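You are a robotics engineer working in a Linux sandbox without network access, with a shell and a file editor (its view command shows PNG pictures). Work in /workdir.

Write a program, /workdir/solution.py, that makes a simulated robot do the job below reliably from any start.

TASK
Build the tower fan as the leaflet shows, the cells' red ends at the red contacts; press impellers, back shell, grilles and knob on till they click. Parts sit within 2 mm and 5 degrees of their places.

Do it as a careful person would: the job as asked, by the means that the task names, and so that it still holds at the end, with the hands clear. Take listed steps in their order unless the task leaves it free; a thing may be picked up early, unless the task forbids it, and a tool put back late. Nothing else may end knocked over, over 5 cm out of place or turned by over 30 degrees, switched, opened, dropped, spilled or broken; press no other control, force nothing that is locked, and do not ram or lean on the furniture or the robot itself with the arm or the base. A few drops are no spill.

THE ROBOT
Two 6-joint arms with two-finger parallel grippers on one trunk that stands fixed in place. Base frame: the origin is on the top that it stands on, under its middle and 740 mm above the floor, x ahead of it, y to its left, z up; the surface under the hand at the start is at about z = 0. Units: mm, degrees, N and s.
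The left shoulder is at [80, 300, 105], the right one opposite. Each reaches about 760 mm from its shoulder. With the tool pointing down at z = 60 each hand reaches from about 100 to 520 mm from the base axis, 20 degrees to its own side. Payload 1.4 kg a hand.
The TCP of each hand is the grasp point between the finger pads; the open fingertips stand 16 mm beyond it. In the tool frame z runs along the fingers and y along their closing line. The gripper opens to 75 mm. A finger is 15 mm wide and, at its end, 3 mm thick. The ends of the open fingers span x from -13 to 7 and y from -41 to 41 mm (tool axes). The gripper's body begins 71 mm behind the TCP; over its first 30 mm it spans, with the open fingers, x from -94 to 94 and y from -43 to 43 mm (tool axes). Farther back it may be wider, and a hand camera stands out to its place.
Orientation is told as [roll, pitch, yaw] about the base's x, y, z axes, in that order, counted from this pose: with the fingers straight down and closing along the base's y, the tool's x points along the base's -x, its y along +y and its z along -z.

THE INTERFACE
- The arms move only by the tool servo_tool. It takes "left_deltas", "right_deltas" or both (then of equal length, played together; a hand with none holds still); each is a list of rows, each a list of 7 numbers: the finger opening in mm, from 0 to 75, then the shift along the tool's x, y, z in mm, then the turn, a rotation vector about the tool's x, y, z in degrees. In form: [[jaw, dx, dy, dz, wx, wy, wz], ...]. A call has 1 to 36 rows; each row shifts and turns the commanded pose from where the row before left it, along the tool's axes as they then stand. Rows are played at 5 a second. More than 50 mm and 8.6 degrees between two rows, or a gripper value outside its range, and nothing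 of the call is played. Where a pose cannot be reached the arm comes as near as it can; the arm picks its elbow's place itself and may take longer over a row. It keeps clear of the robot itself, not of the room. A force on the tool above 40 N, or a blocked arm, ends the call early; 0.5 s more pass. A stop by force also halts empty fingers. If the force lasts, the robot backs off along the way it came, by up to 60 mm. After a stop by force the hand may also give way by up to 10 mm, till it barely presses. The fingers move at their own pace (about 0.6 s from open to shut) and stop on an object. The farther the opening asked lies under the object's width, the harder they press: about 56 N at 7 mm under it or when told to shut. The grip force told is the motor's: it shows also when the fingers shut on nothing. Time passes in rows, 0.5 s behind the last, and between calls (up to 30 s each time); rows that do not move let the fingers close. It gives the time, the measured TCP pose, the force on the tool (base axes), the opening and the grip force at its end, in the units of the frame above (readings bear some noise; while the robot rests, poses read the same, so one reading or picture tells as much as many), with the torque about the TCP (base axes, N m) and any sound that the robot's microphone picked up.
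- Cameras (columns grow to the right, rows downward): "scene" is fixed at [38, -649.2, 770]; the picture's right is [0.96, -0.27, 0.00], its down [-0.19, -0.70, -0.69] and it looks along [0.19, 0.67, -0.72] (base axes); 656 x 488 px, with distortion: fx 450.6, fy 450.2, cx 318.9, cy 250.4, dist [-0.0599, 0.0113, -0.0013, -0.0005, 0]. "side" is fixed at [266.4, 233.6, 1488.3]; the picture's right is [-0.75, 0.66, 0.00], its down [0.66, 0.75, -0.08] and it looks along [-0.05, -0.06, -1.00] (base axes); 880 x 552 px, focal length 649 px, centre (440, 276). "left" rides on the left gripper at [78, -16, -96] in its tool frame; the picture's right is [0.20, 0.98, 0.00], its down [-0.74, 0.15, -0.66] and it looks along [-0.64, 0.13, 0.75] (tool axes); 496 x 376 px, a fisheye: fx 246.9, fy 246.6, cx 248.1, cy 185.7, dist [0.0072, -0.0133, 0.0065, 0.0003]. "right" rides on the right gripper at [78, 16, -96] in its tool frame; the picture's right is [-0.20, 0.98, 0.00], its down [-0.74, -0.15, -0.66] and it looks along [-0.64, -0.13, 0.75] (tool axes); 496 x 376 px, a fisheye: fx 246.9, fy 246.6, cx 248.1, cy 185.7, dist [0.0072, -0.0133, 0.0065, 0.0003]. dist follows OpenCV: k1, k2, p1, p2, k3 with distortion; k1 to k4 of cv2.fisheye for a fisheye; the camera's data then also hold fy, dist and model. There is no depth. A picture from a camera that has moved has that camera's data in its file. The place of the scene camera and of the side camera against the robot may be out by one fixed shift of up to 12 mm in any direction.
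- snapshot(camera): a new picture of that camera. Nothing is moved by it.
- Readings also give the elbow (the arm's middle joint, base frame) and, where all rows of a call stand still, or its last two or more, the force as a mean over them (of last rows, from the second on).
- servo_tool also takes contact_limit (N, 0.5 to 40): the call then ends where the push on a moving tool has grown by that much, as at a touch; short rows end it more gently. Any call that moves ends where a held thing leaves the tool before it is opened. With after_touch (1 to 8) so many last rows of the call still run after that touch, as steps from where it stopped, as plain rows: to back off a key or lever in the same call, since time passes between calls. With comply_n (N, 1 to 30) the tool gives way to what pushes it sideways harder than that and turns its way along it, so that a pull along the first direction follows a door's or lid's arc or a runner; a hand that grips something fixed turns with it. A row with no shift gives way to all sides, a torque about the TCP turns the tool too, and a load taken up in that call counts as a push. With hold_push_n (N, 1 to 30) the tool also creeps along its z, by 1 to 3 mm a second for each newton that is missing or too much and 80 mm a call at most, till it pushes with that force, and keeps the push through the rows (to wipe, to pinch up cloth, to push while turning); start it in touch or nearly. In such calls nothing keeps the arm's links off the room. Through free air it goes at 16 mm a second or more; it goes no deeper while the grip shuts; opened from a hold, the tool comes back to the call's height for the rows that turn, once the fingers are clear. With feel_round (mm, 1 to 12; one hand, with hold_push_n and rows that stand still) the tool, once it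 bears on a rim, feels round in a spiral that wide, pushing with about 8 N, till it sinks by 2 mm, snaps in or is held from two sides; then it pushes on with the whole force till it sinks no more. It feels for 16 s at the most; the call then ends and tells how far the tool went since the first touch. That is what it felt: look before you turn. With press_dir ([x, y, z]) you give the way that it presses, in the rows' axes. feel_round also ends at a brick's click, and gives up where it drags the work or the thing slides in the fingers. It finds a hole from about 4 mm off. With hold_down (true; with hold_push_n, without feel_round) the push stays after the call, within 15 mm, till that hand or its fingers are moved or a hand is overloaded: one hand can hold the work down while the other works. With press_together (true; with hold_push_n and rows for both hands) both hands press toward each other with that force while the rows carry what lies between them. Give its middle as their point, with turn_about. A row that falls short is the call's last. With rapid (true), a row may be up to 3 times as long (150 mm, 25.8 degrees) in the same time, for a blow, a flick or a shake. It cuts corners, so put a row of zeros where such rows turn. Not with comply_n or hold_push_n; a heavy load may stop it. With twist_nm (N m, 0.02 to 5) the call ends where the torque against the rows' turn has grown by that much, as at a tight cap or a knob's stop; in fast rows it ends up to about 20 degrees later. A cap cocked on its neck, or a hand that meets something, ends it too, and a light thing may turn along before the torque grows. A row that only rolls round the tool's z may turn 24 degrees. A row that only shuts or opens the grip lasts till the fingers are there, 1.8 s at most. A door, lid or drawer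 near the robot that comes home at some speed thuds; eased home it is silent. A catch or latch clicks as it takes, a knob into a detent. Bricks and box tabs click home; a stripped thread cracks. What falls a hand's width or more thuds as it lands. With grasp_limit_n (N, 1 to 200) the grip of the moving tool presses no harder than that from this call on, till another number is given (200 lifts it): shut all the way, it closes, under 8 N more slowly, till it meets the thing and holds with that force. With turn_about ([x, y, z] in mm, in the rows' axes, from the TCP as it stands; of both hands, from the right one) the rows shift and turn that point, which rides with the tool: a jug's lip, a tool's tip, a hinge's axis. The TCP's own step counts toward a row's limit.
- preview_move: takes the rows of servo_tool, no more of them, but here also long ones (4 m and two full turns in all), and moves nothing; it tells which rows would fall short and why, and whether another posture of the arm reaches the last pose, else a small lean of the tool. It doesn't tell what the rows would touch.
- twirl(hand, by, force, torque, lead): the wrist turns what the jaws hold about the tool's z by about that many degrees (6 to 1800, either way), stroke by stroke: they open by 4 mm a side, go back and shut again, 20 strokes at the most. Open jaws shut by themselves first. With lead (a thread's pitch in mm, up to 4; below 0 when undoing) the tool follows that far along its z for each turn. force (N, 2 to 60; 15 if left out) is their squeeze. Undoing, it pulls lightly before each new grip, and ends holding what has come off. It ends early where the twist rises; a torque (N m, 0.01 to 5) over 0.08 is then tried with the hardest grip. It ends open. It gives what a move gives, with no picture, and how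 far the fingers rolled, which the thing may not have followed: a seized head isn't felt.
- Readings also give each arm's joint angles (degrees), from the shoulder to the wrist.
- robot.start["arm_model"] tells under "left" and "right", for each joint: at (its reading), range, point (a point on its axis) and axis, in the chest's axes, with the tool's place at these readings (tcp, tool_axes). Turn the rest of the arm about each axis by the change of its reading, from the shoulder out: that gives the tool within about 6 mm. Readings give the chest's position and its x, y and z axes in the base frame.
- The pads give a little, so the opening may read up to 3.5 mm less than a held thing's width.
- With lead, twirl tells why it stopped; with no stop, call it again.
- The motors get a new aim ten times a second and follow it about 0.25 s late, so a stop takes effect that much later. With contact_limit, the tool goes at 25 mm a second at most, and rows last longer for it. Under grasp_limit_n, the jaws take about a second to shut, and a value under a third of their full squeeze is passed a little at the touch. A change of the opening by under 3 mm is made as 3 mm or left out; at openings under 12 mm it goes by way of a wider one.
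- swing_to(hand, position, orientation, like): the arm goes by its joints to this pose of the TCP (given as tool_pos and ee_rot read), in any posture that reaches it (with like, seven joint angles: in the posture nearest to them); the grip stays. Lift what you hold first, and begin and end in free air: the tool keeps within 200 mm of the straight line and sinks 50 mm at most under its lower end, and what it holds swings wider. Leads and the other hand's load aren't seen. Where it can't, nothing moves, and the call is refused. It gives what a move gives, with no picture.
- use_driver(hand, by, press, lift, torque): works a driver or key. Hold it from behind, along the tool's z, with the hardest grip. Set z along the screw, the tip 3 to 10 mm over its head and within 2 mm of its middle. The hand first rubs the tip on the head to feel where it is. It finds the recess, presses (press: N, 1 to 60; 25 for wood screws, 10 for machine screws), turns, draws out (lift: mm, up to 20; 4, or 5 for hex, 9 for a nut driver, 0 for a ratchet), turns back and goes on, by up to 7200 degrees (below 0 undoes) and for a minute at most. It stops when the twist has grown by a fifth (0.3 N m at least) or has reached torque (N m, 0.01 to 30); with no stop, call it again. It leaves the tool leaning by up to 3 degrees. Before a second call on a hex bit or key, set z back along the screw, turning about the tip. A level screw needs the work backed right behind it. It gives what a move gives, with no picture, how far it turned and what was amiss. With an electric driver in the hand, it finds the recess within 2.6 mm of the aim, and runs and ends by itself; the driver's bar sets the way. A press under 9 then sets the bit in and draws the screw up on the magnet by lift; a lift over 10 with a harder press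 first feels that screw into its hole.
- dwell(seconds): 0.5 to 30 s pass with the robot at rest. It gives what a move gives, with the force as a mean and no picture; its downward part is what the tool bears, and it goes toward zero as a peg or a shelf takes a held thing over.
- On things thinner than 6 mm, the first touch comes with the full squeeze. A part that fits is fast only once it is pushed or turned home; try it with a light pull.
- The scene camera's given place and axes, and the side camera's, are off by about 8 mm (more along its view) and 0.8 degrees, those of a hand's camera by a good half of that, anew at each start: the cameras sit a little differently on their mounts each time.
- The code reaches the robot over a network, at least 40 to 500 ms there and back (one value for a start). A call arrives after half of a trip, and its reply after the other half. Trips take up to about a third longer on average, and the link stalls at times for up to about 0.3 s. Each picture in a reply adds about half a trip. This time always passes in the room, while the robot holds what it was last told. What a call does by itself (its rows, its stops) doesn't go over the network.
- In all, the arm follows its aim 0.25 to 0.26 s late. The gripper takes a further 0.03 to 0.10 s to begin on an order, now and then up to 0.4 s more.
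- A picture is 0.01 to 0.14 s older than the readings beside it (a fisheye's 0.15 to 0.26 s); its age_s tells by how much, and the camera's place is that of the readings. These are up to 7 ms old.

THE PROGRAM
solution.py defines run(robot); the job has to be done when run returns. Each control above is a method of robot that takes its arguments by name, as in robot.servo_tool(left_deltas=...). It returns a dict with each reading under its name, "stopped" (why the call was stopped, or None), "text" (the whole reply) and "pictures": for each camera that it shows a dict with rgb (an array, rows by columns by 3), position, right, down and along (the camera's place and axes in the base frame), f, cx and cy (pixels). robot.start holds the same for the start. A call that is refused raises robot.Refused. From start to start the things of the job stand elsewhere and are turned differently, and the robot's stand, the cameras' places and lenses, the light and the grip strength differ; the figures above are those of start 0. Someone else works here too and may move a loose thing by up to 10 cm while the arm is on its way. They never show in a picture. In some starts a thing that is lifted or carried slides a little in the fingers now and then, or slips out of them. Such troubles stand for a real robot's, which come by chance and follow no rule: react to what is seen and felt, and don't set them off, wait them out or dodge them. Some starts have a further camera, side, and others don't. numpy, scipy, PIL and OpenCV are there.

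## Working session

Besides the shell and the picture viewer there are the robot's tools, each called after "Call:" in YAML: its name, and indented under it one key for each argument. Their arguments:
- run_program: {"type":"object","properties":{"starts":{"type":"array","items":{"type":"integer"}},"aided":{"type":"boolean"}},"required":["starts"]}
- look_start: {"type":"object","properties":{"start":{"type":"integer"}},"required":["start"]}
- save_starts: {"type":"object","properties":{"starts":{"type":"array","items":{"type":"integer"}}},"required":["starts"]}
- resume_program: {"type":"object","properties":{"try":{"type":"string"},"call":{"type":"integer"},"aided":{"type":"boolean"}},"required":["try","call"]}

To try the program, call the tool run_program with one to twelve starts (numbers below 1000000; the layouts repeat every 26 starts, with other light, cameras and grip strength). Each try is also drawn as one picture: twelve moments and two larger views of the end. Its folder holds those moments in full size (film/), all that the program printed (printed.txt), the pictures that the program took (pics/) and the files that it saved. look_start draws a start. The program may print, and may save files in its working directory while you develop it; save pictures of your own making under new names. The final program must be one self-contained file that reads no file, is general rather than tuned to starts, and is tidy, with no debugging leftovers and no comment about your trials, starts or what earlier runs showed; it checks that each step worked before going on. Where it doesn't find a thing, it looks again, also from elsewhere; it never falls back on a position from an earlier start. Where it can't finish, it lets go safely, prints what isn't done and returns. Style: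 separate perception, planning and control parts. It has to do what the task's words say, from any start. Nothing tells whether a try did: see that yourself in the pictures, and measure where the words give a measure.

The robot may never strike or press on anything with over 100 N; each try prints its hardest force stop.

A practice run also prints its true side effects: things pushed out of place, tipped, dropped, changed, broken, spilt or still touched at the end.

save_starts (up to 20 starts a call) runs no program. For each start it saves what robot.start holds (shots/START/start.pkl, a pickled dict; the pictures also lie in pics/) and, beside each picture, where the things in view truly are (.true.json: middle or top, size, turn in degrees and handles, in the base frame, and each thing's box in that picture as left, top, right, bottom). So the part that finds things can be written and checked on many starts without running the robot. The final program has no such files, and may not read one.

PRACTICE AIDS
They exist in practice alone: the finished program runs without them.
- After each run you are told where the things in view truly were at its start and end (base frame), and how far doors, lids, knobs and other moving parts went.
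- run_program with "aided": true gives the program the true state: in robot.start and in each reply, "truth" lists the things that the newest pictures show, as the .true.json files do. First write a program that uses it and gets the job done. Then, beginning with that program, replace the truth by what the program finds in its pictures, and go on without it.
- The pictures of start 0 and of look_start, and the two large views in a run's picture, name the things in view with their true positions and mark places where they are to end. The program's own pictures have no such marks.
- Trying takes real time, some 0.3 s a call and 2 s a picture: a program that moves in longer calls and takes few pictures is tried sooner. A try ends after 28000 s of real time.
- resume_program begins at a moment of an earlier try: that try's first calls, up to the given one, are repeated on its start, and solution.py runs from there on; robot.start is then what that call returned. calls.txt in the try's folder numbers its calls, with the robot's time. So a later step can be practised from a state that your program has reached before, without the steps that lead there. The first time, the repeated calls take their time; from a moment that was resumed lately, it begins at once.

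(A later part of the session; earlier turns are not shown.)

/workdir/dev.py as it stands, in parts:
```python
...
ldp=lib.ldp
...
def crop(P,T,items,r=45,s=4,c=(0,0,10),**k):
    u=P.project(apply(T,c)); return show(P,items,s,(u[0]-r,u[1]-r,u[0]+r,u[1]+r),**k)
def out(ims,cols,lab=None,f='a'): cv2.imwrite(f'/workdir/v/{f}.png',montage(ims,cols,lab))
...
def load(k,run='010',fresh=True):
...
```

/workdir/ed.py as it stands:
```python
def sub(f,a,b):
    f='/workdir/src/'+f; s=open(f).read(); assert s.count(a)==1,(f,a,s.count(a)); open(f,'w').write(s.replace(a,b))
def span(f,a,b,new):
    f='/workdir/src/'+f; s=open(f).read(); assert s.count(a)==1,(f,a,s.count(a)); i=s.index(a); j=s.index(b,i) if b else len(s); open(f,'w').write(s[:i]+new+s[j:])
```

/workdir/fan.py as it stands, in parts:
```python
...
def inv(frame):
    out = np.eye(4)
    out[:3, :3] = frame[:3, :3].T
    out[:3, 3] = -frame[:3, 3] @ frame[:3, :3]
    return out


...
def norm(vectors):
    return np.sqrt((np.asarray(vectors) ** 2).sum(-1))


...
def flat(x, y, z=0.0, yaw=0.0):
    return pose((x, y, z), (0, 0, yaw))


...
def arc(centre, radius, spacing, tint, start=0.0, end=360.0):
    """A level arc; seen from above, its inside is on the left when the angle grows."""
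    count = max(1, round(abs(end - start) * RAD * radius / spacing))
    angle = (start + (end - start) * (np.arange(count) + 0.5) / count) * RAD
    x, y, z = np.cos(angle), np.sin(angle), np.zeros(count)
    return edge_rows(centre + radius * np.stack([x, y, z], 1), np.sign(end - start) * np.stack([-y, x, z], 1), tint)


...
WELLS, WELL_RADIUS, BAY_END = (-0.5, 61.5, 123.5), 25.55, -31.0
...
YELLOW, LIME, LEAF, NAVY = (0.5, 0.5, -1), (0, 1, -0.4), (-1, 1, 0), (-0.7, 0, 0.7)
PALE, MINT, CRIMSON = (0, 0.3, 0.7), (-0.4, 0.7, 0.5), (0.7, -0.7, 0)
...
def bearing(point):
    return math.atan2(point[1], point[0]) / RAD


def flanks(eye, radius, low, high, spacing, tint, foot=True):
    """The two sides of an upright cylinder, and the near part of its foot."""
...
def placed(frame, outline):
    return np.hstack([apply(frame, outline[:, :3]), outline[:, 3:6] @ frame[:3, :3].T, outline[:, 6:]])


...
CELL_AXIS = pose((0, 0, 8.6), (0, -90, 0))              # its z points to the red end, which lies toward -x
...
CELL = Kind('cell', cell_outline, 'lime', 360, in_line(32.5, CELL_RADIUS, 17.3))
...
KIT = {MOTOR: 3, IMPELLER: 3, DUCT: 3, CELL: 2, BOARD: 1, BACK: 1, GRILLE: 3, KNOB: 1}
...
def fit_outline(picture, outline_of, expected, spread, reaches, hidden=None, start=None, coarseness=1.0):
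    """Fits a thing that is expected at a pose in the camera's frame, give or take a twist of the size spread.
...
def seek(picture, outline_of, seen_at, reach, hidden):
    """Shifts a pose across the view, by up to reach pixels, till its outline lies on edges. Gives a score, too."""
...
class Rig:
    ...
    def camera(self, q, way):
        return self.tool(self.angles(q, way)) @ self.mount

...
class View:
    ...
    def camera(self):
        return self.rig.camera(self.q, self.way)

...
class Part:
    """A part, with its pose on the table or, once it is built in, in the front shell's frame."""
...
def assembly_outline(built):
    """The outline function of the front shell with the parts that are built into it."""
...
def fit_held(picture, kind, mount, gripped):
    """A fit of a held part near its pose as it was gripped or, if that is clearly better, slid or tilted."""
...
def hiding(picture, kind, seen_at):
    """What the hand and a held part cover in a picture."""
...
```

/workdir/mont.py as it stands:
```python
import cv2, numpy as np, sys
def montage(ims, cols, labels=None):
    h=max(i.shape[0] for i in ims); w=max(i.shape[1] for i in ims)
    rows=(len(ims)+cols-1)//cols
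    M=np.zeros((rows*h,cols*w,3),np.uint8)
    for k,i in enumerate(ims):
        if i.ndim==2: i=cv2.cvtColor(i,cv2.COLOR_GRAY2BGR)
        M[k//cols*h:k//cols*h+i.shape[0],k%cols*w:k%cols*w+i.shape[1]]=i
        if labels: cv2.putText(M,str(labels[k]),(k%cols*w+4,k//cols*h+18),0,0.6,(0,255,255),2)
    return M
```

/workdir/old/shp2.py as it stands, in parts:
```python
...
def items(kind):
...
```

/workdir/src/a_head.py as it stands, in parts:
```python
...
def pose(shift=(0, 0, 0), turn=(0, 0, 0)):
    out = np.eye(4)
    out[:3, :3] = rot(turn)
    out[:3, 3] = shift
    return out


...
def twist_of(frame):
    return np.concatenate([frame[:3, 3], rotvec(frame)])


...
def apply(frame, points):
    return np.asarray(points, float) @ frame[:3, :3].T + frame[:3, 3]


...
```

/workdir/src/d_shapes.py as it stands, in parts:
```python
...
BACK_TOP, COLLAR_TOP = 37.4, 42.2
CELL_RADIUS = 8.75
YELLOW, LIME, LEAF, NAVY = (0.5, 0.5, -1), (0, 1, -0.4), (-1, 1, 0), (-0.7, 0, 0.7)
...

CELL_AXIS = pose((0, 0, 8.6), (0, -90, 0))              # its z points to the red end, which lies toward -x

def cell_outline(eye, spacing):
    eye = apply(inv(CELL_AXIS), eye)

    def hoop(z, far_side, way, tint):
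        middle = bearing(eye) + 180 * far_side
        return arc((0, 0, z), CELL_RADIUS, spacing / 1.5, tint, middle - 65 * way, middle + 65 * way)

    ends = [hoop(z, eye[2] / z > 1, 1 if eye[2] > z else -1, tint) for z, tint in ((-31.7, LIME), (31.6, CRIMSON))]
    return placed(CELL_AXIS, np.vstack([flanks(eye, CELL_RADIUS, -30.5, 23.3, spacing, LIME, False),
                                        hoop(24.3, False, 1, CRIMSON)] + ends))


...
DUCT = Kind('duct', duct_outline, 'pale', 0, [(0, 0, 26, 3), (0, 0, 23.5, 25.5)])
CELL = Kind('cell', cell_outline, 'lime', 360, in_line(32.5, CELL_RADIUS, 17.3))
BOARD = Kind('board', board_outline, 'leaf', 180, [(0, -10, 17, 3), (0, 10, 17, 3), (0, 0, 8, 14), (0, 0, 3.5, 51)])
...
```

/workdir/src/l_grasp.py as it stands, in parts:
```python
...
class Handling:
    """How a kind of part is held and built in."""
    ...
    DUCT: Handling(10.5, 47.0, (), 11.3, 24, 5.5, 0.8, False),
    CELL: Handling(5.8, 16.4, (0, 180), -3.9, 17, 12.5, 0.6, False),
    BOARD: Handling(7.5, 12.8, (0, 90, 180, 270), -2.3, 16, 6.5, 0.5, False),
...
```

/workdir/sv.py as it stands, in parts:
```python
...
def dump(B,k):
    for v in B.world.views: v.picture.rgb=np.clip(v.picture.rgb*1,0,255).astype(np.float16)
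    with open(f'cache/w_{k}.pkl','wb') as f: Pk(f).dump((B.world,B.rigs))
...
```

```bash
cd /workdir && for k in 16 21 18 6; do echo "== $k"; awk '/^CELL/{f=1} /^BOARD/{f=0} f' runs/018_start$k/notes.txt | grep -E "^CELL|DONE|sink|PRINT|press|heard|lower|STOP" | cut -c1-125 | head -34; done
```

```text
== 16
CELL L [234.0 568.5 0.0] -> seat [-73.5 15.5] yaw 180 180 lean 0 roll 0 ease 20 ck 393 t 536
  lower 2 [-0.1 0.5 -1.2] [0.3 1.5 3.0]
  sink 9 h 6.21 17.24 [2.3 0.7 6.2 0.1 -0.9 0.0] [-0.9 0.9 11.9]
  sink 3 h 0.89 15.97 [-3.5 2.1 0.9 0.5 0.8 -0.0] [-1.3 3.2 6.2]
   press 5 dz 0.00 [-0.7 0.1 6.7]
  DONE 0.70 1.00 [-0.9 0.4 -1.0 -0.1 -0.6 0.2] [0.6 -0.6 8.9] z[21.0, 38.0] tilt 0 yaw -90.0
CELL L [410.2 533.6 8.0] -> seat [-73.5 -15.5] yaw 180 180 lean 0 roll 0 ease -6 ck 494 t 659
  lower 2 [-0.9 1.3 -1.0] [0.2 1.8 2.7]
PRINT Trying again: the cell has slid in the fingers.
  sink 2 h -2.40 4.45 [0.5 0.2 -2.4 0.0 -0.0 0.1] [2.8 2.3 0.9]
CELL L [419.2 533.0 8.0] -> seat [-73.5 -15.5] yaw 180 180 lean 0 roll 0 ease -7 ck 524 t 697
  lower 2 [-0.5 1.2 0.8] [0.6 1.2 3.2]
PRINT Trying again: the fingers shut to 0.0 mm on the cell.
CELL L [422.2 530.3 8.0] -> seat [-73.5 -15.5] yaw 180 180 lean 0 roll 0 ease -11 ck 539 t 715
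  lower 2 [0.3 1.3 1.2] [0.9 0.6 3.6]
  STOP 551 servo_tool {'stopped': 'stopped in row 4 (left hand): the held thing left the tool; the commanded pose is now the 
  STOP 552 swing_to {'stopped': None, 't': 729.8}
PRINT Trying again: the left arm was stopped: stopped in row 4 (left hand): the held thing left the tool; the commanded pose 
CELL L [425.5 537.6 8.0] -> table [372.0 160.0] yaw 0 0 lean 0 roll 0 ease -12 ck 558 t 738
  lower 10 [1.5 -0.1 1.2] [0.0 1.5 1.8]
  sink 6 h 1.53 8.95 [0.4 -1.1 1.5 -0.2 0.1 0.2] [2.4 0.1 9.5]
CELL L [373.1 160.1 0.0] -> seat [-73.5 -15.5] yaw 180 180 lean 0 roll 0 ease -7 ck 596 t 790
  lower 5 [0.8 -1.1 1.3] [-0.4 0.4 2.6]
PRINT Trying again: the fingers shut to 0.0 mm on the cell.
CELL L [375.0 165.4 8.0] -> seat [-73.5 -15.5] yaw 180 180 lean 0 roll 0 ease -10 ck 614 t 818
  lower 2 [0.6 -0.7 1.2] [0.1 -0.2 1.9]
PRINT Trying again: the fingers shut to 0.0 mm on the cell.
CELL L [376.4 165.8 8.0] -> table [372.0 256.0] yaw 0 0 lean 0 roll 0 ease -12 ck 629 t 836
  lower 4 [-0.2 -0.5 0.2] [0.8 -1.3 2.3]
  sink 4 h 0.66 7.72 [-0.2 0.5 0.7 0.1 0.0 0.1] [0.9 1.0 11.3]
CELL L [371.4 255.9 0.0] -> seat [-73.5 -15.5] yaw 180 180 lean 0 roll 0 ease -7 ck 658 t 873
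  lower 2 [0.7 -0.2 0.9] [1.0 0.4 2.8]
  STOP 695 servo_tool {'stopped': None, 't': 928.9, 'left hand out of reach, approached as far as the arm can': "row 2 (row 2
  STOP 696 swing_to {'stopped': None, 't': 929.7}
== 21
CELL L [301.5 499.1 0.0] -> seat [-73.5 -15.5] yaw 180 180 lean 0 roll 0 ease 20 ck 460 t 686
  lower 2 [2.0 0.8 -0.9] [0.1 0.1 2.7]
  sink 3 h 0.97 17.23 [1.0 -0.2 1.0 -0.1 -0.3 -0.1] [2.8 1.2 3.7]
   press 5 dz -0.31 [-0.6 0.3 5.4]
  DONE 0.79 1.00 [1.1 -0.1 1.8 0.0 0.4 -0.2] [1.9 3.7 8.9] z[21.0, 39.0] tilt 4 yaw -90.0
CELL L [485.9 507.9 0.0] -> seat [-73.5 15.5] yaw 180 180 lean 8 roll 0 ease 9 ck 499 t 732
  lower 2 [0.2 -0.3 -0.7] [11.9 5.1 1.6]
  sink 4 h 12.17 17.88 [0.2 -0.2 12.2 -1.3 -0.8 -0.1] [-2.7 -0.1 7.1]
  sink 7 h 9.92 18.69 [-0.4 0.3 9.9 0.3 0.1 0.0] [-0.6 -1.8 10.8]
  sink 7 h 10.50 16.42 [-0.6 0.1 10.5 0.1 -0.0 0.1] [-0.1 -1.7 10.5]
  sink 7 h 10.66 18.56 [-1.4 -0.6 10.7 -0.8 0.1 0.2] [-4.7 -1.0 7.7]
  sink 10 h 10.67 18.35 [-0.9 0.7 10.7 0.1 0.1 0.2] [4.1 -0.4 8.5]
  sink 12 h 10.89 15.14 [3.7 1.0 10.9 0.4 -1.3 0.3] [3.5 2.4 8.8]
  sink 6 h 4.58 19.78 [-0.7 1.2 4.6 0.2 -0.1 0.1] [1.2 1.9 10.8]
  sink 10 h 8.02 18.98 [-0.3 0.6 8.0 0.2 0.1 -0.1] [-0.6 -0.7 11.3]
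  sink 4 h 0.11 14.33 [-0.8 0.2 0.1 0.1 -0.0 0.1] [-0.6 3.2 5.4]
   press 5 dz 0.00 [-1.2 0.5 5.8]
  DONE 0.84 1.00 [1.5 0.7 1.7 -0.1 0.4 -0.1] [3.4 4.4 8.9] z[18.0, 42.0] tilt 150 yaw -90.0
== 18
CELL L [422.0 586.7 0.0] -> seat [-73.5 -15.5] yaw 0 0 lean 8 roll 0 ease 17 ck 520 t 687
  lower 8 [-1.7 0.7 -0.1] [0.2 0.7 0.4]
  sink 5 h 0.35 18.17 [-0.2 -0.7 0.4 0.0 0.1 0.0] [-0.1 0.0 2.6]
   press 5 dz -0.33 [-2.2 -0.4 3.9]
  DONE 0.96 0.92 [-0.1 -0.5 0.3 0.1 0.6 0.2] [0.4 -0.8 8.9] z[21.0, 38.0] tilt 0 yaw -90.0
CELL L [327.7 480.5 0.0] -> seat [-73.5 15.5] yaw 180 180 lean 0 roll 0 ease 19 ck 583 t 758
  lower 2 [0.2 0.0 -0.4] [0.2 -1.2 3.1]
  sink 11 h 6.16 18.83 [0.3 0.2 6.2 0.1 -0.0 -0.1] [1.8 -0.1 11.8]
  sink 6 h 9.11 22.29 [-0.3 0.7 9.1 0.2 -0.0 0.1] [0.3 -0.5 10.7]
  sink 4 h 8.01 16.83 [-0.2 1.1 8.0 0.6 -0.1 0.1] [-3.0 1.4 11.7]
  sink 8 h 2.29 17.91 [-0.4 -0.5 2.3 0.2 -0.2 0.4] [0.5 2.2 11.8]
   press 5 dz 0.28 [-0.3 0.5 6.8]
  sink 7 h 2.74 15.72 [-1.2 1.2 2.7 0.3 0.2 0.3] [0.3 4.7 11.3]
  sink 6 h 1.79 16.72 [-0.9 -0.1 1.8 0.0 -0.0 0.2] [-1.3 1.2 10.1]
   press 5 dz 0.16 [-0.7 -0.1 7.5]
  sink 10 h 7.50 15.73 [0.8 0.8 7.5 0.5 -0.1 0.1] [-1.0 0.5 10.5]
  sink 8 h 2.58 17.54 [-1.9 1.5 2.6 0.4 0.2 0.4] [-0.2 2.9 12.0]
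   press 5 dz 0.08 [-0.9 1.0 7.2]
  sink 7 h 2.66 13.68 [0.3 -0.3 2.7 0.2 -0.1 0.0] [-0.4 1.4 11.3]
PRINT Trying again: the cell does not go in.
  sink 2 h -5.22 4.88 [1.0 0.8 -5.2 0.1 -0.0 0.2] [-1.1 -0.4 3.0]
CELL L [324.4 486.4 8.0] -> seat [-73.5 15.5] yaw 0 0 lean 0 roll 0 ease 18 ck 892 t 1114
  lower 2 [0.5 -0.6 -1.1] [0.4 0.2 2.8]
  sink 4 h 0.66 16.79 [-0.7 -1.0 0.7 0.1 0.2 -0.2] [0.3 -1.5 3.9]
   press 5 dz -0.27 [1.5 0.2 5.7]
  DONE 0.85 0.95 [-0.5 -0.4 0.9 0.1 0.7 0.1] [-0.0 -0.3 8.9] z[21.0, 38.0] tilt 0 yaw -90.0
== 6
CELL L [451.3 120.4 0.0] -> seat [-73.5 -15.5] yaw 0 0 lean 16 roll 0 ease 8 ck 521 t 782
  lower 2 [-2.9 -0.6 -1.2] [0.9 0.0 1.6]
  sink 4 h 11.92 16.59 [-0.0 0.1 11.9 0.1 0.4 0.0] [-1.6 3.2 5.8]
  sink 4 h 12.08 20.19 [0.1 1.4 12.1 -0.1 0.8 0.1] [-1.5 2.8 6.6]
  sink 3 h 0.59 19.19 [-0.2 -1.5 0.6 -0.2 0.2 -0.2] [5.1 -7.3 1.2]
   press 5 dz -0.93 [1.6 -2.3 5.4]
  DONE 0.86 0.93 [-0.3 0.5 -0.1 -0.1 0.6 0.1] [-1.6 1.4 8.9] z[21.0, 38.0] tilt 0 yaw -90.0
CELL L [558.7 87.9 0.0] -> seat [-73.5 15.5] yaw 0 0 lean 16 roll 20 ease 8 ck 591 t 871
PRINT Trying again: the left hand does not get down to its place.
CELL L [561.5 86.5 0.0] -> table [116.0 -96.0] yaw 180 180 lean 0 roll 20 ease 8 ck 618 t 907
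  lower 2 [-1.0 -0.8 1.0] [1.0 -0.3 3.0]
PRINT Trying again: the fingers shut to 0.0 mm on the cell.
PRINT Trying again: no arm can take a cell where it seems to lie.
PRINT Trying again: no arm can take a cell where it seems to lie.
PRINT Trying again: no arm can take a cell where it seems to lie.
PRINT Trying again: no arm can take a cell where it seems to lie.
PRINT Trying again: no arm can take a cell where it seems to lie.
PRINT Trying again: no arm can take a cell where it seems to lie.
PRINT Trying again: no arm can take a cell where it seems to lie.
PRINT Trying again: no arm can take a cell where it seems to lie.
PRINT Trying again: no arm can take a cell where it seems to lie.
PRINT Trying again: no arm can take a cell where it seems to lie.
PRINT Trying again: no arm can take a cell where it seems to lie.
PRINT Trying again: no arm can take a cell where it seems to lie.
PRINT Trying again: no arm can take a cell where it seems to lie.
PRINT Trying again: no arm can take a cell where it seems to lie.
PRINT Not done: a cell could not be built in.
```

```bash
cd /workdir && export OMP_NUM_THREADS=1 && python3 - <<'E'
from dev import *
import json
for k in range(26):
    T={}
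    for f in glob.glob(f'shots/{k}/pics/*.true.json'):
        d=json.load(open(f)); d=d if isinstance(d,list) else d.get('things',d)
        for t in d: T[t['name']]=t
    print(k,[(np.round(t['centre']).astype(int).tolist(),t.get('yaw')) for n,t in T.items() if 'cell' in n])
E
awk '/^CELL/{f=1} /^BOARD/{f=0} f' runs/018_start21/notes.txt | tail -n +17 | head -24| cut -c1-130
```

```text
0 [([538, 389, 9], -43.0)]
1 [([466, 309, 9], -69.0)]
2 [([409, 479, 9], 92.0)]
3 [([413, 447, 9], 69.0)]
4 [([340, 406, 9], 8.0)]
5 [([377, 380, 17], -111.0)]
6 [([561, 87, 9], 64.0)]
7 [([587, 72, 9], -94.0)]
8 [([541, 317, 9], -2.0)]
9 [([398, 426, 17], -96.0)]
10 [([558, 530, 9], -168.0)]
11 [([537, 79, 9], -14.0)]
12 [([537, 225, 9], 106.0)]
13 [([501, 378, 9], -83.0)]
14 [([372, 255, 17], -114.0)]
15 [([428, 352, 9], 128.0)]
16 [([412, 537, 9], -49.0)]
17 [([534, 316, 9], 121.0)]
18 [([425, 590, 9], 50.0)]
19 [([408, 316, 9], 47.0)]
20 [([422, 409, 9], 142.0)]
21 [([495, 507, 9], 164.0)]
22 [([441, 391, 9], -17.0)]
23 [([525, 141, 9], 163.0)]
24 [([344, 367, 17], -95.0)]
25 [([378, 418, 9], 0.0)]
  sink 3 h 0.97 17.23 [1.0 -0.2 1.0 -0.1 -0.3 -0.1] [2.8 1.2 3.7]
   press 5 dz -0.31 [-0.6 0.3 5.4]
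   load 493 w 16.20 0.87 0.65 [0.4 -0.3 -0.3 0.0 -0.3 -0.3]
   asm 0.93 0.30 [-0.7 -0.4 -0.1 -0.2 0.2 0.1]
   asm 0.84 0.39 [-0.3 -0.0 0.2 -0.2 0.2 -0.3]
  DONE 0.79 1.00 [1.1 -0.1 1.8 0.0 0.4 -0.2] [1.9 3.7 8.9] z[21.0, 39.0] tilt 4 yaw -90.0
CELL L [485.9 507.9 0.0] -> seat [-73.5 15.5] yaw 180 180 lean 8 roll 0 ease 9 ck 499 t 732
  seen [491.7 509.0 1.4] truth [-3.7 1.1 9.0] z[-3.0, 21.0] tilt 155 yaw 164.0
  seen [490.6 509.0 2.0] truth [-4.8 0.7 9.0] z[-3.0, 21.0] tilt 155 yaw 164.0
  lower 2 [0.2 -0.3 -0.7] [11.9 5.1 1.6]
   load 512 w 16.20 0.99 0.59 [0.8 -0.1 1.3 0.0 -0.3 -0.1]
   load 515 w 16.20 0.99 0.59 [2.7 0.1 3.2 -0.0 -2.4 0.3]
   asm 0.85 0.33 [-0.3 0.3 -0.0 -0.3 0.4 -0.2]
  settle 0 [-0.5 -1.0 -0.9 0.5 0.2 -0.0]
   load 518 w 16.20 0.95 0.59 [2.8 0.2 3.3 -0.0 -2.9 0.3]
   asm 0.87 0.29 [-0.2 0.4 -0.0 -0.3 0.5 -0.1]
  sink 4 h 12.17 17.88 [0.2 -0.2 12.2 -1.3 -0.8 -0.1] [-2.7 -0.1 7.1]
   load 525 w 16.20 0.94 0.59 [1.4 0.1 2.1 -0.0 0.0 -0.3]
   asm 0.86 0.29 [0.2 0.1 -0.0 -0.2 0.5 -0.1]
   trim 2 [1.4 -3.2 0.3] [0.1 -0.0 -0.1]
   load 528 w 16.20 0.99 0.58 [2.6 0.3 3.4 -0.0 -1.7 0.0]
   asm 0.83 0.30 [0.3 -0.0 0.3 -0.2 0.6 -0.2]
   trim 3 [0.1 0.9 -0.4] [-0.1 0.1 0.1]
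   load 532 w 16.20 0.87 0.59 [1.1 0.0 1.9 -0.0 0.0 -0.0]
```

```bash
cd /workdir && export OMP_NUM_THREADS=1 && cat > hv.py <<'E'
# hv.py RUN K:n,K:n  overlay of the held fit
from dev import *
run=sys.argv[1]; ims=[];lab=[]; C={}
KD={k.name:k for k in KIT}
for kn in sys.argv[2].split(','):
    k,n=kn.split(':'); 
    if k not in C: C={k:load(k,run,False)}
    rigs,V,D=C[k]; v=min(V,key=lambda v:abs(v.n-int(n))); kind=KD[v.load[0]]
    f=fit_held(v.picture,kind,v.rig.mount,v.load[1])
    print(kn,f.support,twist_of(inv(v.load[1])@v.rig.mount@f.seen_at),np.sqrt(np.diag(np.linalg.inv(f.information+1e-4*np.eye(6)))))
    ims.append(crop(v.picture,f.seen_at,[(f.seen_at,kind.outline)],r=70,s=4,mask=v.picture.hidden)); lab.append(kn)
out(ims,3,lab)
E
python3 hv.py 018 21:518,21:532,21:493,18:600,16:420,6:560
```

```text
21:518 0.9534883720930233 [ 2.78  0.22  3.34 -0.01 -2.85  0.33] [ 0.95 14.85  0.86 98.89  1.03  0.53]
21:532 0.872093023255814 [ 1.15  0.05  1.89 -0.    0.02 -0.02] [ 1.22 14.85  1.25 98.89  1.52  0.56]
21:493 0.8695652173913043 [ 0.43 -0.35 -0.25  0.   -0.32 -0.35] [ 0.69 14.85  0.93 98.89  1.39  0.58]
18:600 1.0 [-3.05  0.21 -2.46 -0.01 -3.33  0.19] [ 0.99 14.85  1.11 98.89  1.34  0.48]
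16:420 0.9574468085106383 [ 0.99  0.03  0.77 -0.   -0.18 -0.16] [ 0.72 14.84  0.94 98.89  1.29  0.46]
6:560 1.0 [-1.87  0.14  0.85 -0.    0.68  0.07] [ 1.01 14.85  0.79 98.89  0.47  0.39]
```

View /workdir/v/a.png

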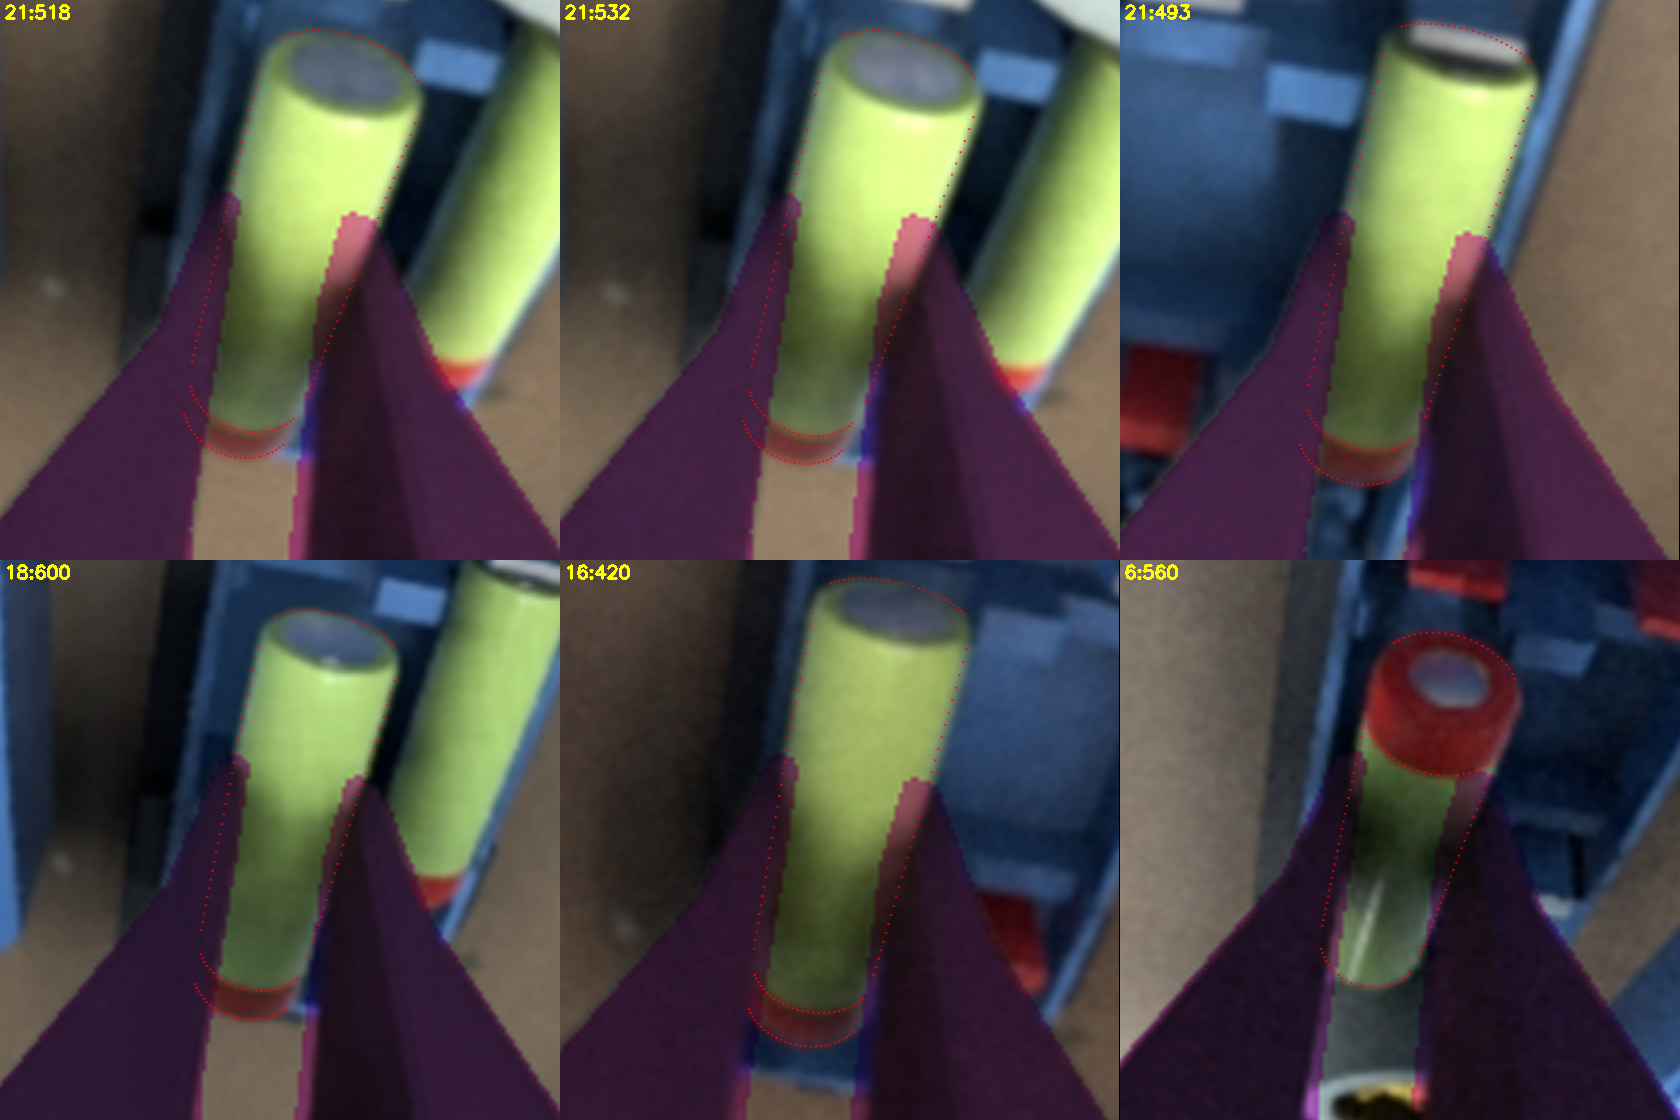

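```bash
cd /workdir && export OMP_NUM_THREADS=1 && cat > cellx.py <<'E'
from dev import *
OUT=[]
for run,k in [('018',k) for k in (16,21,24,22,7,15,1,10,18,4,6)]:
    rigs,V,D=load(k,run,False); S=D['shell']
    pts=[]
    for v in V:
        if v.load and v.load[0]=='cell':
            for t in v.truth:
                if any(n in t['name'] for n in('motor','duct','impeller')):
                    p=apply(inv(S),t['centre']); w=min(WELLS,key=lambda x:abs(x-p[0]))
                    if abs(p[0]-w)<6 and abs(p[1])<8: pts.append((v.n,p[0]-w,p[1]))
    pts=np.array(pts); built=[Part({k.name:k for k in KIT}[n],p) for n,p in D['built'] if n in('motor','duct','impeller')]
    last=None;cnt=0
    for i,v in enumerate(V):
        if v.load and v.load[0]=='cell' and v.tag=='line_up':
            key=v.load[1].tobytes()
            if key!=last:
                cnt=0; j=max(j for j in range(i) if V[j].load is None); pre=V[j]
            last=key; cnt+=1
            if cnt>3: continue
            near=pts[abs(pts[:,0]-v.n)<60]
            if not len(near): continue
            off=near[:,1:].mean(0)
            c=[apply(inv(S),t['centre']) for t in v.truth if 'cell' in t['name'] and 'rest' not in t['name']]
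            c=max(c,key=lambda p:p[2])-(*off,0)
            hid=hiding(v.picture,CELL,inv(v.rig.mount)@v.load[2])
            fa=fit_outline(v.picture,assembly_outline(built),inv(v.camera)@S,(2,2,1,.4,.4,.5),(8,6,4,3,2,2),hid)
            OUT.append(dict(k=k,v=v,true=c,asm=fa,first=cnt==1,pre=pre,S=S))
for o in OUT:
    for w in (o['v'],o['pre']): w.picture.rgb=w.picture.rgb.astype(np.float16)
pickle.dump(OUT,open('cache/cellx.pkl','wb'))
E
python3 cellx.py; cat > cellx2.py <<'E'
from dev import *
OUT=ldp('cache/cellx.pkl')
for o in OUT:
    for w in (o['v'],o['pre']): w.picture.rgb=w.picture.rgb.astype(np.float32)
def err(o,seen): return apply(inv(o['asm'].seen_at)@seen,(0,0,8.6))-o['true']
def fitp(o,spread):
    v=o['v']; e=inv(v.rig.mount)@v.load[1]; st=seek(v.picture,cell_outline,e,8,v.picture.hidden)[1]
    return fit_outline(v.picture,cell_outline,e,spread,(6,5,4,3,2,2,2),start=st)
if __name__=='__main__':
  R=[]
  for o in OUT:
    v=o['v']; g=inv(v.rig.mount)@v.load[1]; f=fit_held(v.picture,CELL,v.rig.mount,v.load[1]); f2=fitp(o,(2.5,2.5,1.2,.7,.7,6)); f3=fitp(o,(2.5,2.5,.3,.3,.3,6))
    R.append([err(o,x) for x in (g,f.seen_at,f2.seen_at,f3.seen_at)])
    if o['first']: print(o['k'],v.n,'ydir %d'%np.sign(v.load[1][0,0]),*[r.round(1) for r in R[-1]],'%.2f %.2f %.2f'%(f.support,f2.support,f3.support))
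  R=np.array(R); print(np.sqrt((R**2).mean(0)))
E
python3 cellx2.py
```

```text
16 413 ydir 1 [ 1.3 -0.   1.2] [2.2 0.1 1.9] [2.2 0.1 1.9] [1.9 0.  1.4] 0.95 0.95 0.91
16 676 ydir 1 [ 1.7 -0.  -0.1] [1.8 0.1 0.7] [1.8 0.1 0.7] [1.5 0.  0.2] 0.93 0.93 0.89
16 731 ydir -1 [ 0.3 -0.1  0.1] [-0.8  0.2  1.2] [-0.8  0.2  1.2] [-0.1  0.2  0.2] 0.83 0.83 0.70
21 480 ydir 1 [-0.1  0.4  2. ] [0.5 0.4 1.9] [0.5 0.4 1.9] [0.5 0.5 1.9] 0.91 0.91 0.90
21 518 ydir 1 [ 0.1  0.1 -0.3] [2.6 0.3 2.9] [ 0.7 -0.   0.8] [ 0.  -0.2 -0.1] 0.94 0.80 0.84
24 459 ydir 1 [-0.2 -0.7  0.3] [ 1.2 -0.9  0.4] [ 1.2 -0.9  0.4] [ 1.1 -0.9  0.3] 1.00 1.00 1.00
24 508 ydir 1 [ 1.9 -1.5  0.6] [ 2.5 -1.5  1.9] [ 1.8 -1.6  0.6] [ 1.8 -1.6  0.5] 1.00 0.86 0.86
22 479 ydir -1 [ 0.  -1.6 -0.6] [-1.1 -1.5  0.7] [-1.1 -1.5  0.7] [-0.3 -1.3 -0.4] 0.97 0.97 0.83
22 512 ydir 1 [ 0.2 -0.9 -1.3] [ 0.3 -1.  -0.2] [ 0.3 -1.  -0.2] [-0.2 -1.1 -0.9] 1.00 1.00 0.93
7 510 ydir -1 [-0.8 -1.9  0.2] [-1.7 -1.9  0.8] [-1.7 -1.9  0.8] [-1.1 -1.9  0.2] 0.98 0.98 0.93
7 625 ydir 1 [ 1.4 -1.3  0.1] [ 0.8 -1.   0. ] [ 0.8 -1.   0. ] [ 0.9 -1.   0. ] 0.91 0.91 0.88
15 481 ydir -1 [-1.4 -1.  -0.6] [-1.1 -0.9  0.8] [-1.1 -0.9  0.8] [-0.2 -0.7 -0.4] 1.00 1.00 0.93
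15 516 ydir -1 [-0.9 -1.2 -0.6] [-1.6 -1.   0.6] [-1.6 -1.   0.6] [-0.8 -0.8 -0.4] 0.98 0.98 0.92
1 539 ydir -1 [-1.2 -1.   0.1] [-1.7 -0.7  1.1] [-1.7 -0.7  1.1] [-1.1 -0.5  0.2] 0.99 0.99 0.96
1 575 ydir -1 [ 0.3 -0.5 -0.8] [-0.7 -0.3  0.8] [-0.7 -0.3  0.8] [ 0.4 -0.  -0.6] 0.99 0.99 0.85
10 480 ydir 1 [ 0.6 -0.4  0.4] [ 2.  -0.5  0.8] [ 2.  -0.5  0.8] [ 1.8 -0.5  0.5] 1.00 1.00 1.00
10 528 ydir 1 [ 1.6 -0.3 -1.1] [ 1.1 -0.3  0.3] [ 1.1 -0.3  0.3] [ 0.1 -0.5 -0.7] 0.99 0.99 0.90
18 546 ydir -1 [ 0.7 -1.4 -2. ] [-0.9 -1.1 -0.1] [-0.9 -1.1 -0.1] [ 0.7 -0.8 -1.7] 1.00 1.00 0.76
18 603 ydir 1 [ 6.3 -0.3  5.2] [ 2.5 -0.2  2.8] [6.4 0.2 4.9] [6.6 0.3 5.1] 0.90 0.73 0.71
18 913 ydir -1 [-0.4 -0.4  0.4] [-1.1 -0.4  1.2] [-1.1 -0.4  1.2] [-0.5 -0.3  0.5] 0.94 0.94 0.89
4 466 ydir -1 [-0.6 -0.6 -0.4] [-2.  -0.4  0.9] [-2.  -0.4  0.9] [-1.2 -0.3 -0.2] 0.95 0.95 0.90
4 517 ydir -1 [ 0.5 -0.8 -0.3] [-1.  -0.7  0.8] [-1.  -0.7  0.8] [-0.3 -0.6 -0.2] 0.93 0.93 0.89
6 544 ydir -1 [ 0.5  0.9 -1.1] [-1.2  1.1 -0.3] [-1.2  1.1 -0.3] [-0.4  1.1 -1. ] 0.99 0.99 0.97
[[1.61 0.81 1.46]
 [1.49 0.76 1.18]
 [1.86 0.78 1.39]
 [1.68 0.8  1.39]]
```

```bash
cd /workdir && export OMP_NUM_THREADS=1 && cat > cellx3.py <<'E'
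from cellx2 import *
import fan
def mk(R,a,b,c):
    def cell_outline(eye, spacing):
        eye = apply(inv(CELL_AXIS), eye)
        def hoop(z, far_side, way, tint):
            middle = bearing(eye) + 180 * far_side
            return arc((0, 0, z), R, spacing / 1.5, tint, middle - 65 * way, middle + 65 * way)
        ends = [hoop(z, eye[2] / z > 1, 1 if eye[2] > z else -1, tint) for z, tint in ((a, LIME), (b, CRIMSON))]
        return placed(CELL_AXIS, np.vstack([flanks(eye, R, -30.5, 23.3, spacing, LIME, False), hoop(c, False, 1, CRIMSON)] + ends))
    return cell_outline
for P in [(8.75,-31.7,31.6,24.3),(8.85,-32.1,32,24.6),(8.95,-32.1,32,24.6),(8.85,-32.4,32.3,24.8),(9,-32.4,32.3,24.8),(9.1,-32.4,32.3,24.8)]:
  ol=mk(*P)
  for sp in [(2.5,2.5,1.2,.7,.7,6),(3,3,3,.5,.5,6)]:
    E=[];S=[]
    for o in OUT:
        v=o['v']
        if o['k']==18 and v.n<800 and v.n>590: continue
        e=inv(v.rig.mount)@v.load[1]; st=seek(v.picture,ol,e,8,v.picture.hidden)[1]
        f=fit_outline(v.picture,ol,e,sp,(6,5,4,3,2,2,2),start=st); E.append([*err(o,f.seen_at),np.sign(v.load[1][0,0])]); S.append(f.support)
    E=np.array(E); print(P,sp[2],'sup %.3f'%np.mean(S),*[(E[E[:,3]==s,:3].mean(0),E[E[:,3]==s,:3].std(0)) for s in(1,-1)])
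E
python3 cellx3.py | sed 's/array//g'; python3 - <<'E'
from cellx2 import *
ims=[];lab=[]
for o in OUT:
    if o['first']:
        v=o['pre']; t=[t for t in v.truth if 'cell' in t['name'] and 'rest' not in t['name']]; tip=(v.camera@inv(v.rig.mount))[:3,3]
        t=min(t,key=lambda t:norm(np.array(t['centre'])-tip)); T=flat(*t['centre'][:2],t['centre'][2]-9,t['yaw'])
        if len(ims)<11 or t['centre'][2]>12: ims.append(crop(v.picture,inv(v.camera)@T,[],r=80,s=1.7)); lab.append(f"{o['k']} {t['centre'][2]}")
out(ims,6,lab)
E
```

```text
(8.75, -31.7, 31.6, 24.3) 1.2 sup 0.955 (([ 1.34, -0.33,  0.69]), ([0.58, 0.64, 0.64])) (([-1.12, -0.34,  0.68]), ([0.49, 0.74, 0.43]))
(8.75, -31.7, 31.6, 24.3) 3 sup 0.949 (([ 1.38, -0.32,  0.71]), ([0.61, 0.64, 0.66])) (([-1.17, -0.39,  0.79]), ([0.53, 0.73, 0.41]))
(8.85, -32.1, 32, 24.6) 1.2 sup 0.964 (([ 0.53, -0.43, -0.23]), ([0.59, 0.63, 0.63])) (([-0.34, -0.25, -0.15]), ([0.46, 0.74, 0.41]))
(8.85, -32.1, 32, 24.6) 3 sup 0.945 (([ 0.39, -0.43, -0.46]), ([0.61, 0.61, 0.68])) (([-0.2 , -0.26, -0.28]), ([0.49, 0.74, 0.47]))
(8.95, -32.1, 32, 24.6) 1.2 sup 0.979 (([ 0.37, -0.46, -0.45]), ([0.59, 0.62, 0.62])) (([-0.18, -0.22, -0.4 ]), ([0.46, 0.75, 0.42]))
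(8.95, -32.1, 32, 24.6) 3 sup 0.972 (([ 0.21, -0.47, -0.71]), ([0.62, 0.61, 0.67])) (([ 0.01, -0.21, -0.6 ]), ([0.49, 0.75, 0.42]))
(8.85, -32.4, 32.3, 24.8) 1.2 sup 0.942 (([ 0.03, -0.47, -0.76]), ([0.59, 0.61, 0.62])) (([ 0.1 , -0.2 , -0.56]), ([0.45, 0.74, 0.44]))
(8.85, -32.4, 32.3, 24.8) 3 sup 0.923 (([-0.2 , -0.48, -1.14]), ([0.62, 0.6 , 0.7 ])) (([ 0.36, -0.19, -0.86]), ([0.49, 0.75, 0.5 ]))
(9, -32.4, 32.3, 24.8) 1.2 sup 0.977 (([-0.19, -0.52, -1.06]), ([0.59, 0.61, 0.62])) (([ 0.35, -0.16, -0.93]), ([0.45, 0.75, 0.46]))
(9, -32.4, 32.3, 24.8) 3 sup 0.966 (([-0.47, -0.54, -1.5 ]), ([0.63, 0.6 , 0.7 ])) (([ 0.69, -0.13, -1.33]), ([0.5 , 0.75, 0.46]))
(9.1, -32.4, 32.3, 24.8) 1.2 sup 0.978 (([-0.36, -0.55, -1.31]), ([0.6 , 0.61, 0.62])) (([ 0.54, -0.13, -1.2 ]), ([0.47, 0.75, 0.47]))
(9.1, -32.4, 32.3, 24.8) 3 sup 0.976 (([-0.65, -0.58, -1.76]), ([0.64, 0.6 , 0.7 ])) (([ 0.9 , -0.08, -1.66]), ([0.52, 0.75, 0.43]))
```

View /workdir/v/a.png

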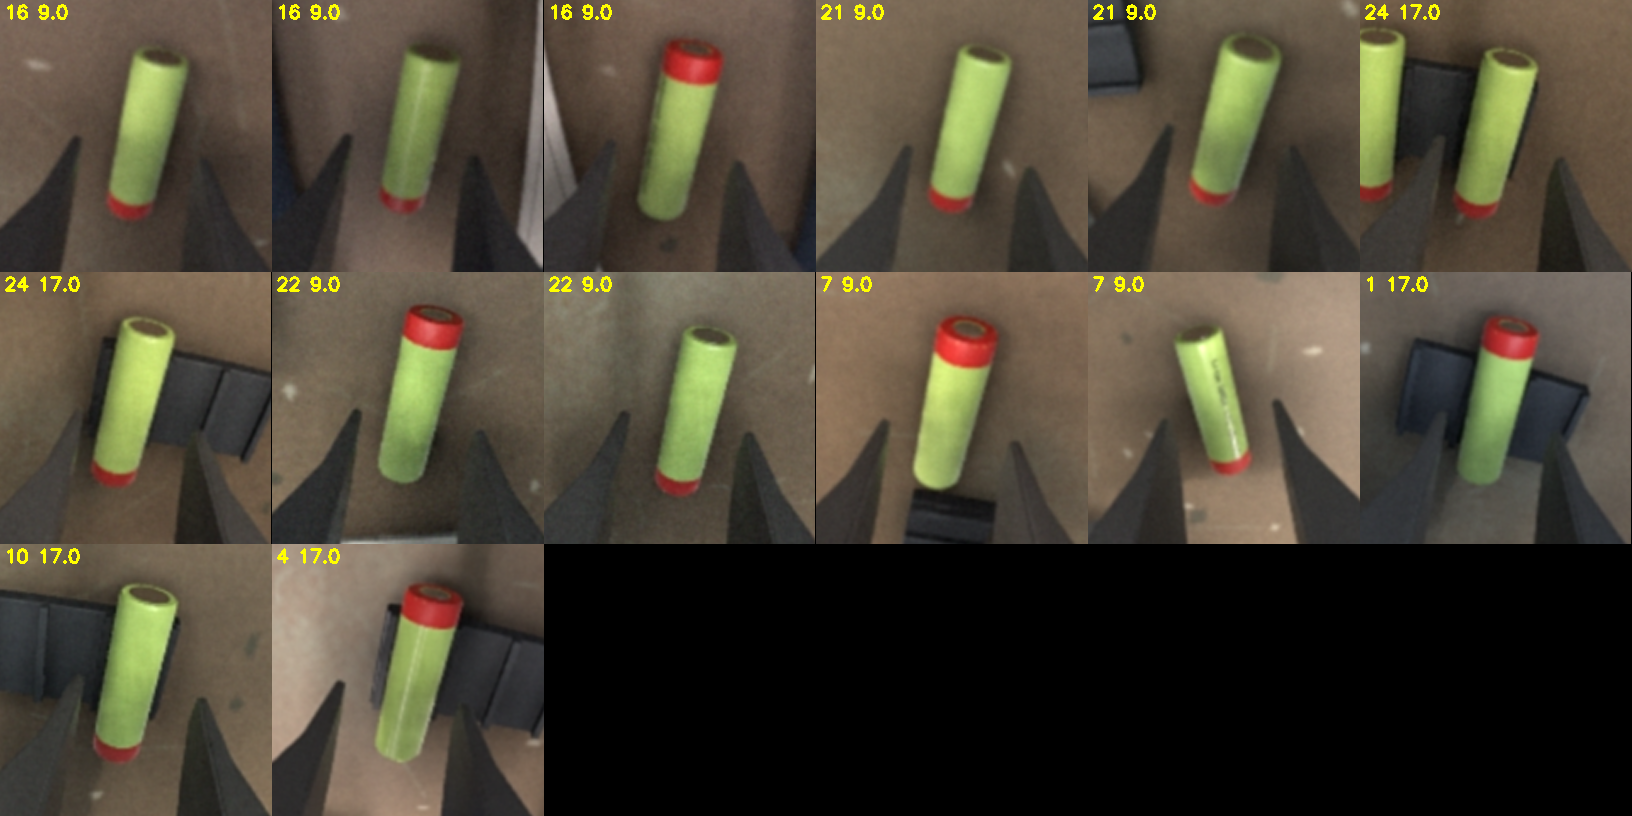

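```bash
cd /workdir && export OMP_NUM_THREADS=1 && python3 - <<'E'
from ed import *
sub('src/d_shapes.py','CELL_RADIUS = 8.75','CELL_RADIUS = 9.0')
sub('src/d_shapes.py','CELL_AXIS = pose((0, 0, 8.6), (0, -90, 0))              #','CELL_AXIS = pose((0, 0, CELL_RADIUS), (0, -90, 0))      #')
sub('src/d_shapes.py','((-31.7, LIME), (31.6, CRIMSON))','((-32.1, LIME), (32.0, CRIMSON))')
sub('src/d_shapes.py','hoop(24.3,','hoop(24.6,')
sub('src/d_shapes.py','CELL_RADIUS, 17.3)','CELL_RADIUS, 18)')
sub('src/l_grasp.py','CELL: Handling(5.8, 16.4, (0, 180), -3.9,','CELL: Handling(6, 16.4, (0, 180), -4.1,')
E
for k in 6 1 4 7 10 15 22; do grep -B5 "does not get down" runs/018_start$k/notes.txt | grep -E "^[A-Z]+ [LR]|^BACK" | sed "s/^/$k /"; done | cut -c1-130; cat > low.py <<'E'
from dev import *
run,k,a,b=sys.argv[1],sys.argv[2],int(sys.argv[3]),int(sys.argv[4])
D=ldp(f'runs/{run}_start{k}/log.pkl')
for c in D['calls']:
    if a<=c['n']<=b and 'aim' in c and (len(sys.argv)<6 or c['tag'] in sys.argv[5].split(',')):
        print(c['n'],c['tag'][:6],c['rows'],'q',c['q'].round(1),'a-q',(c['aim']-c['q']).round(1),'p',c['tool'][:3,3].round(1),'F',c['reply'][c['h']+'_ft_force'])
E
grep -A3 "ck 591" runs/018_start6/notes.txt; python3 low.py 018 6 591 612 lower
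```

```text
6 CELL L [558.7 87.9 0.0] -> seat [-73.5 15.5] yaw 0 0 lean 16 roll 20 ease 8 ck 591 t 871
1 DUCT R [354.9 -258.5 0.0] -> seat [-0.5 0.0] yaw 345 180 lean 0 roll 0 ease 20 ck 306 t 499
1 DUCT R [1.7 -127.3 0.0] -> seat [123.5 0.0] yaw 195 180 lean 0 roll 0 ease 20 ck 432 t 680
4 IMPELLER R [116.2 193.2 0.0] -> seat [123.5 0.0] yaw 135 180 lean 16 roll 0 ease 15 ck 249 t 362
7 GRILLE R [169.6 -263.6 0.0] -> seat [61.5 0.0] yaw 330 180 lean 0 roll 0 ease 13 ck 897 t 1179
7 GRILLE R [170.6 -263.0 0.0] -> seat [61.5 0.0] yaw 60 180 lean 0 roll 0 ease 7 ck 927 t 1209
7 GRILLE R [170.4 -262.4 0.0] -> table [164.0 -128.0] yaw 90 105 lean -24 roll 0 ease -2 ck 1035 t 1366
7 GRILLE R [170.1 -261.0 0.0] -> seat [123.5 0.0] yaw 345 0 lean 0 roll 0 ease -2 ck 1074 t 1416
7 GRILLE R [170.3 -263.0 0.0] -> seat [123.5 0.0] yaw 60 0 lean 0 roll 0 ease -10 ck 1104 t 1454
7 GRILLE R [163.4 -82.4 0.0] -> seat [123.5 0.0] yaw 75 0 lean 0 roll 0 ease 20 ck 1163 t 1541
10 CELL L [307.9 552.2 0.0] -> seat [-73.5 -15.5] yaw 180 180 lean 0 roll 10 ease 6 ck 422 t 562
10 CELL L [470.2 562.2 0.0] -> seat [-73.5 -15.5] yaw 180 180 lean 8 roll 0 ease 17 ck 428 t 568
10 BACK SHELL L [402.3 160.0 0.0] -> seat [0.0 0.0] yaw 0 0 lean 0 roll 0 ease 20 ck 612 t 758
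10 BACK SHELL L [425.0 157.9 0.0] -> seat [0.0 0.0] yaw 180 180 lean 0 roll 0 ease 19 ck 658 t 813
10 BACK SHELL L [424.3 157.6 0.0] -> seat [0.0 0.0] yaw 0 0 lean 16 roll 0 ease 13 ck 694 t 845
CELL L [558.7 87.9 0.0] -> seat [-73.5 15.5] yaw 0 0 lean 16 roll 20 ease 8 ck 591 t 871
  seen [561.9 86.6 1.0] truth [-0.1 1.0 9.0] z[0.0, 17.0] tilt 0 yaw 64.0
  seen [561.5 86.5 1.3] truth [0.2 0.7 9.0] z[0.0, 17.0] tilt 0 yaw 64.0
PRINT Trying again: the left hand does not get down to its place.
600 lower 5 q [ 22.8  49.3  60.3  54.2 104.5  84.1] a-q [-0.1  1.5  0.8 -2.1  0.2  0.7] p [551.5  85.2  23.4] F [5.8, -1.2, 8.2]
601 lower 3 q [ 22.8  49.4  60.   54.3 104.5  84.1] a-q [-0.2 -0.3 -2.3  1.3  0.1 -0.1] p [552.3  84.5  24.4] F [-1.9, 1.4, -2.6]
602 lower 2 q [ 22.8  49.3  60.4  54.  104.5  84.2] a-q [-0.1  1.6  0.8 -2.   0.2  0.6] p [552.1  84.9  23.4] F [3.1, -1.4, 6.8]
603 lower 3 q [ 22.8  49.4  59.1  55.2 104.5  84.1] a-q [-0.2 -0.3 -1.5  0.5  0.2 -0.1] p [552.8  84.4  27.9] F [-4.4, 1.5, -3.3]
604 lower 3 q [ 22.9  49.1  60.7  53.8 104.5  84.1] a-q [-0.2  1.8  0.6 -1.9  0.1 -0.2] p [551.5  84.7  23.4] F [5.0, -2.1, 8.0]
605 lower 3 q [ 22.9  49.4  59.4  54.6 104.5  84.1] a-q [-0.2  1.2 -1.8  1.   0.2 -0.1] p [553.4  83.2  27.4] F [-10.2, 4.8, -1.1]
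606 lower 3 q [ 22.9  49.2  60.6  53.5 104.5  84.1] a-q [-0.1  1.7  0.7 -1.8  0.2  0.7] p [552.3  83.6  23.5] F [1.7, -0.9, 6.7]
607 lower 3 q [ 22.9  49.4  58.8  55.  104.5  84.1] a-q [-0.1  1.2 -1.3  0.7  0.2 -0.2] p [554.1  82.7  29.7] F [-9.3, 4.1, -0.3]
609 lower 4 q [ 22.9  49.1  60.7  53.7 104.5  84.2] a-q [-0.2  1.8  0.7 -2.   0.2  0.6] p [551.5  83.7  23.3] F [5.4, -1.9, 9.0]
610 lower 3 q [ 22.9  49.4  59.3  54.7 104.5  84.1] a-q [-0.1  1.2 -1.8  1.   0.2 -0.1] p [553.8  83.3  27.9] F [-7.6, 3.6, -1.2]
611 lower 3 q [ 22.9  49.3  60.5  53.4 104.5  84.2] a-q [-0.1  1.6  0.9 -1.9  0.2  0.7] p [553.2  83.9  23.4] F [5.1, -1.4, 8.9]
612 lower 3 q [ 22.8  49.5  58.7  55.2 104.5  84.1] a-q [-0.1 -0.4 -1.2  0.6  0.2 -0.1] p [554.5  83.5  30. ] F [-4.3, 2.6, -2.4]Traceback (most recent call last):
  File "<stdin>", line 2, in <module>
  File "/workdir/ed.py", line 2, in sub
    f='/workdir/src/'+f; s=open(f).read(); assert s.count(a)==1,(f,a,s.count(a)); open(f,'w').write(s.replace(a,b))
                           ~~~~^^^
FileNotFoundError: [Errno 2] No such file or directory: '/workdir/src/src/d_shapes.py'
```

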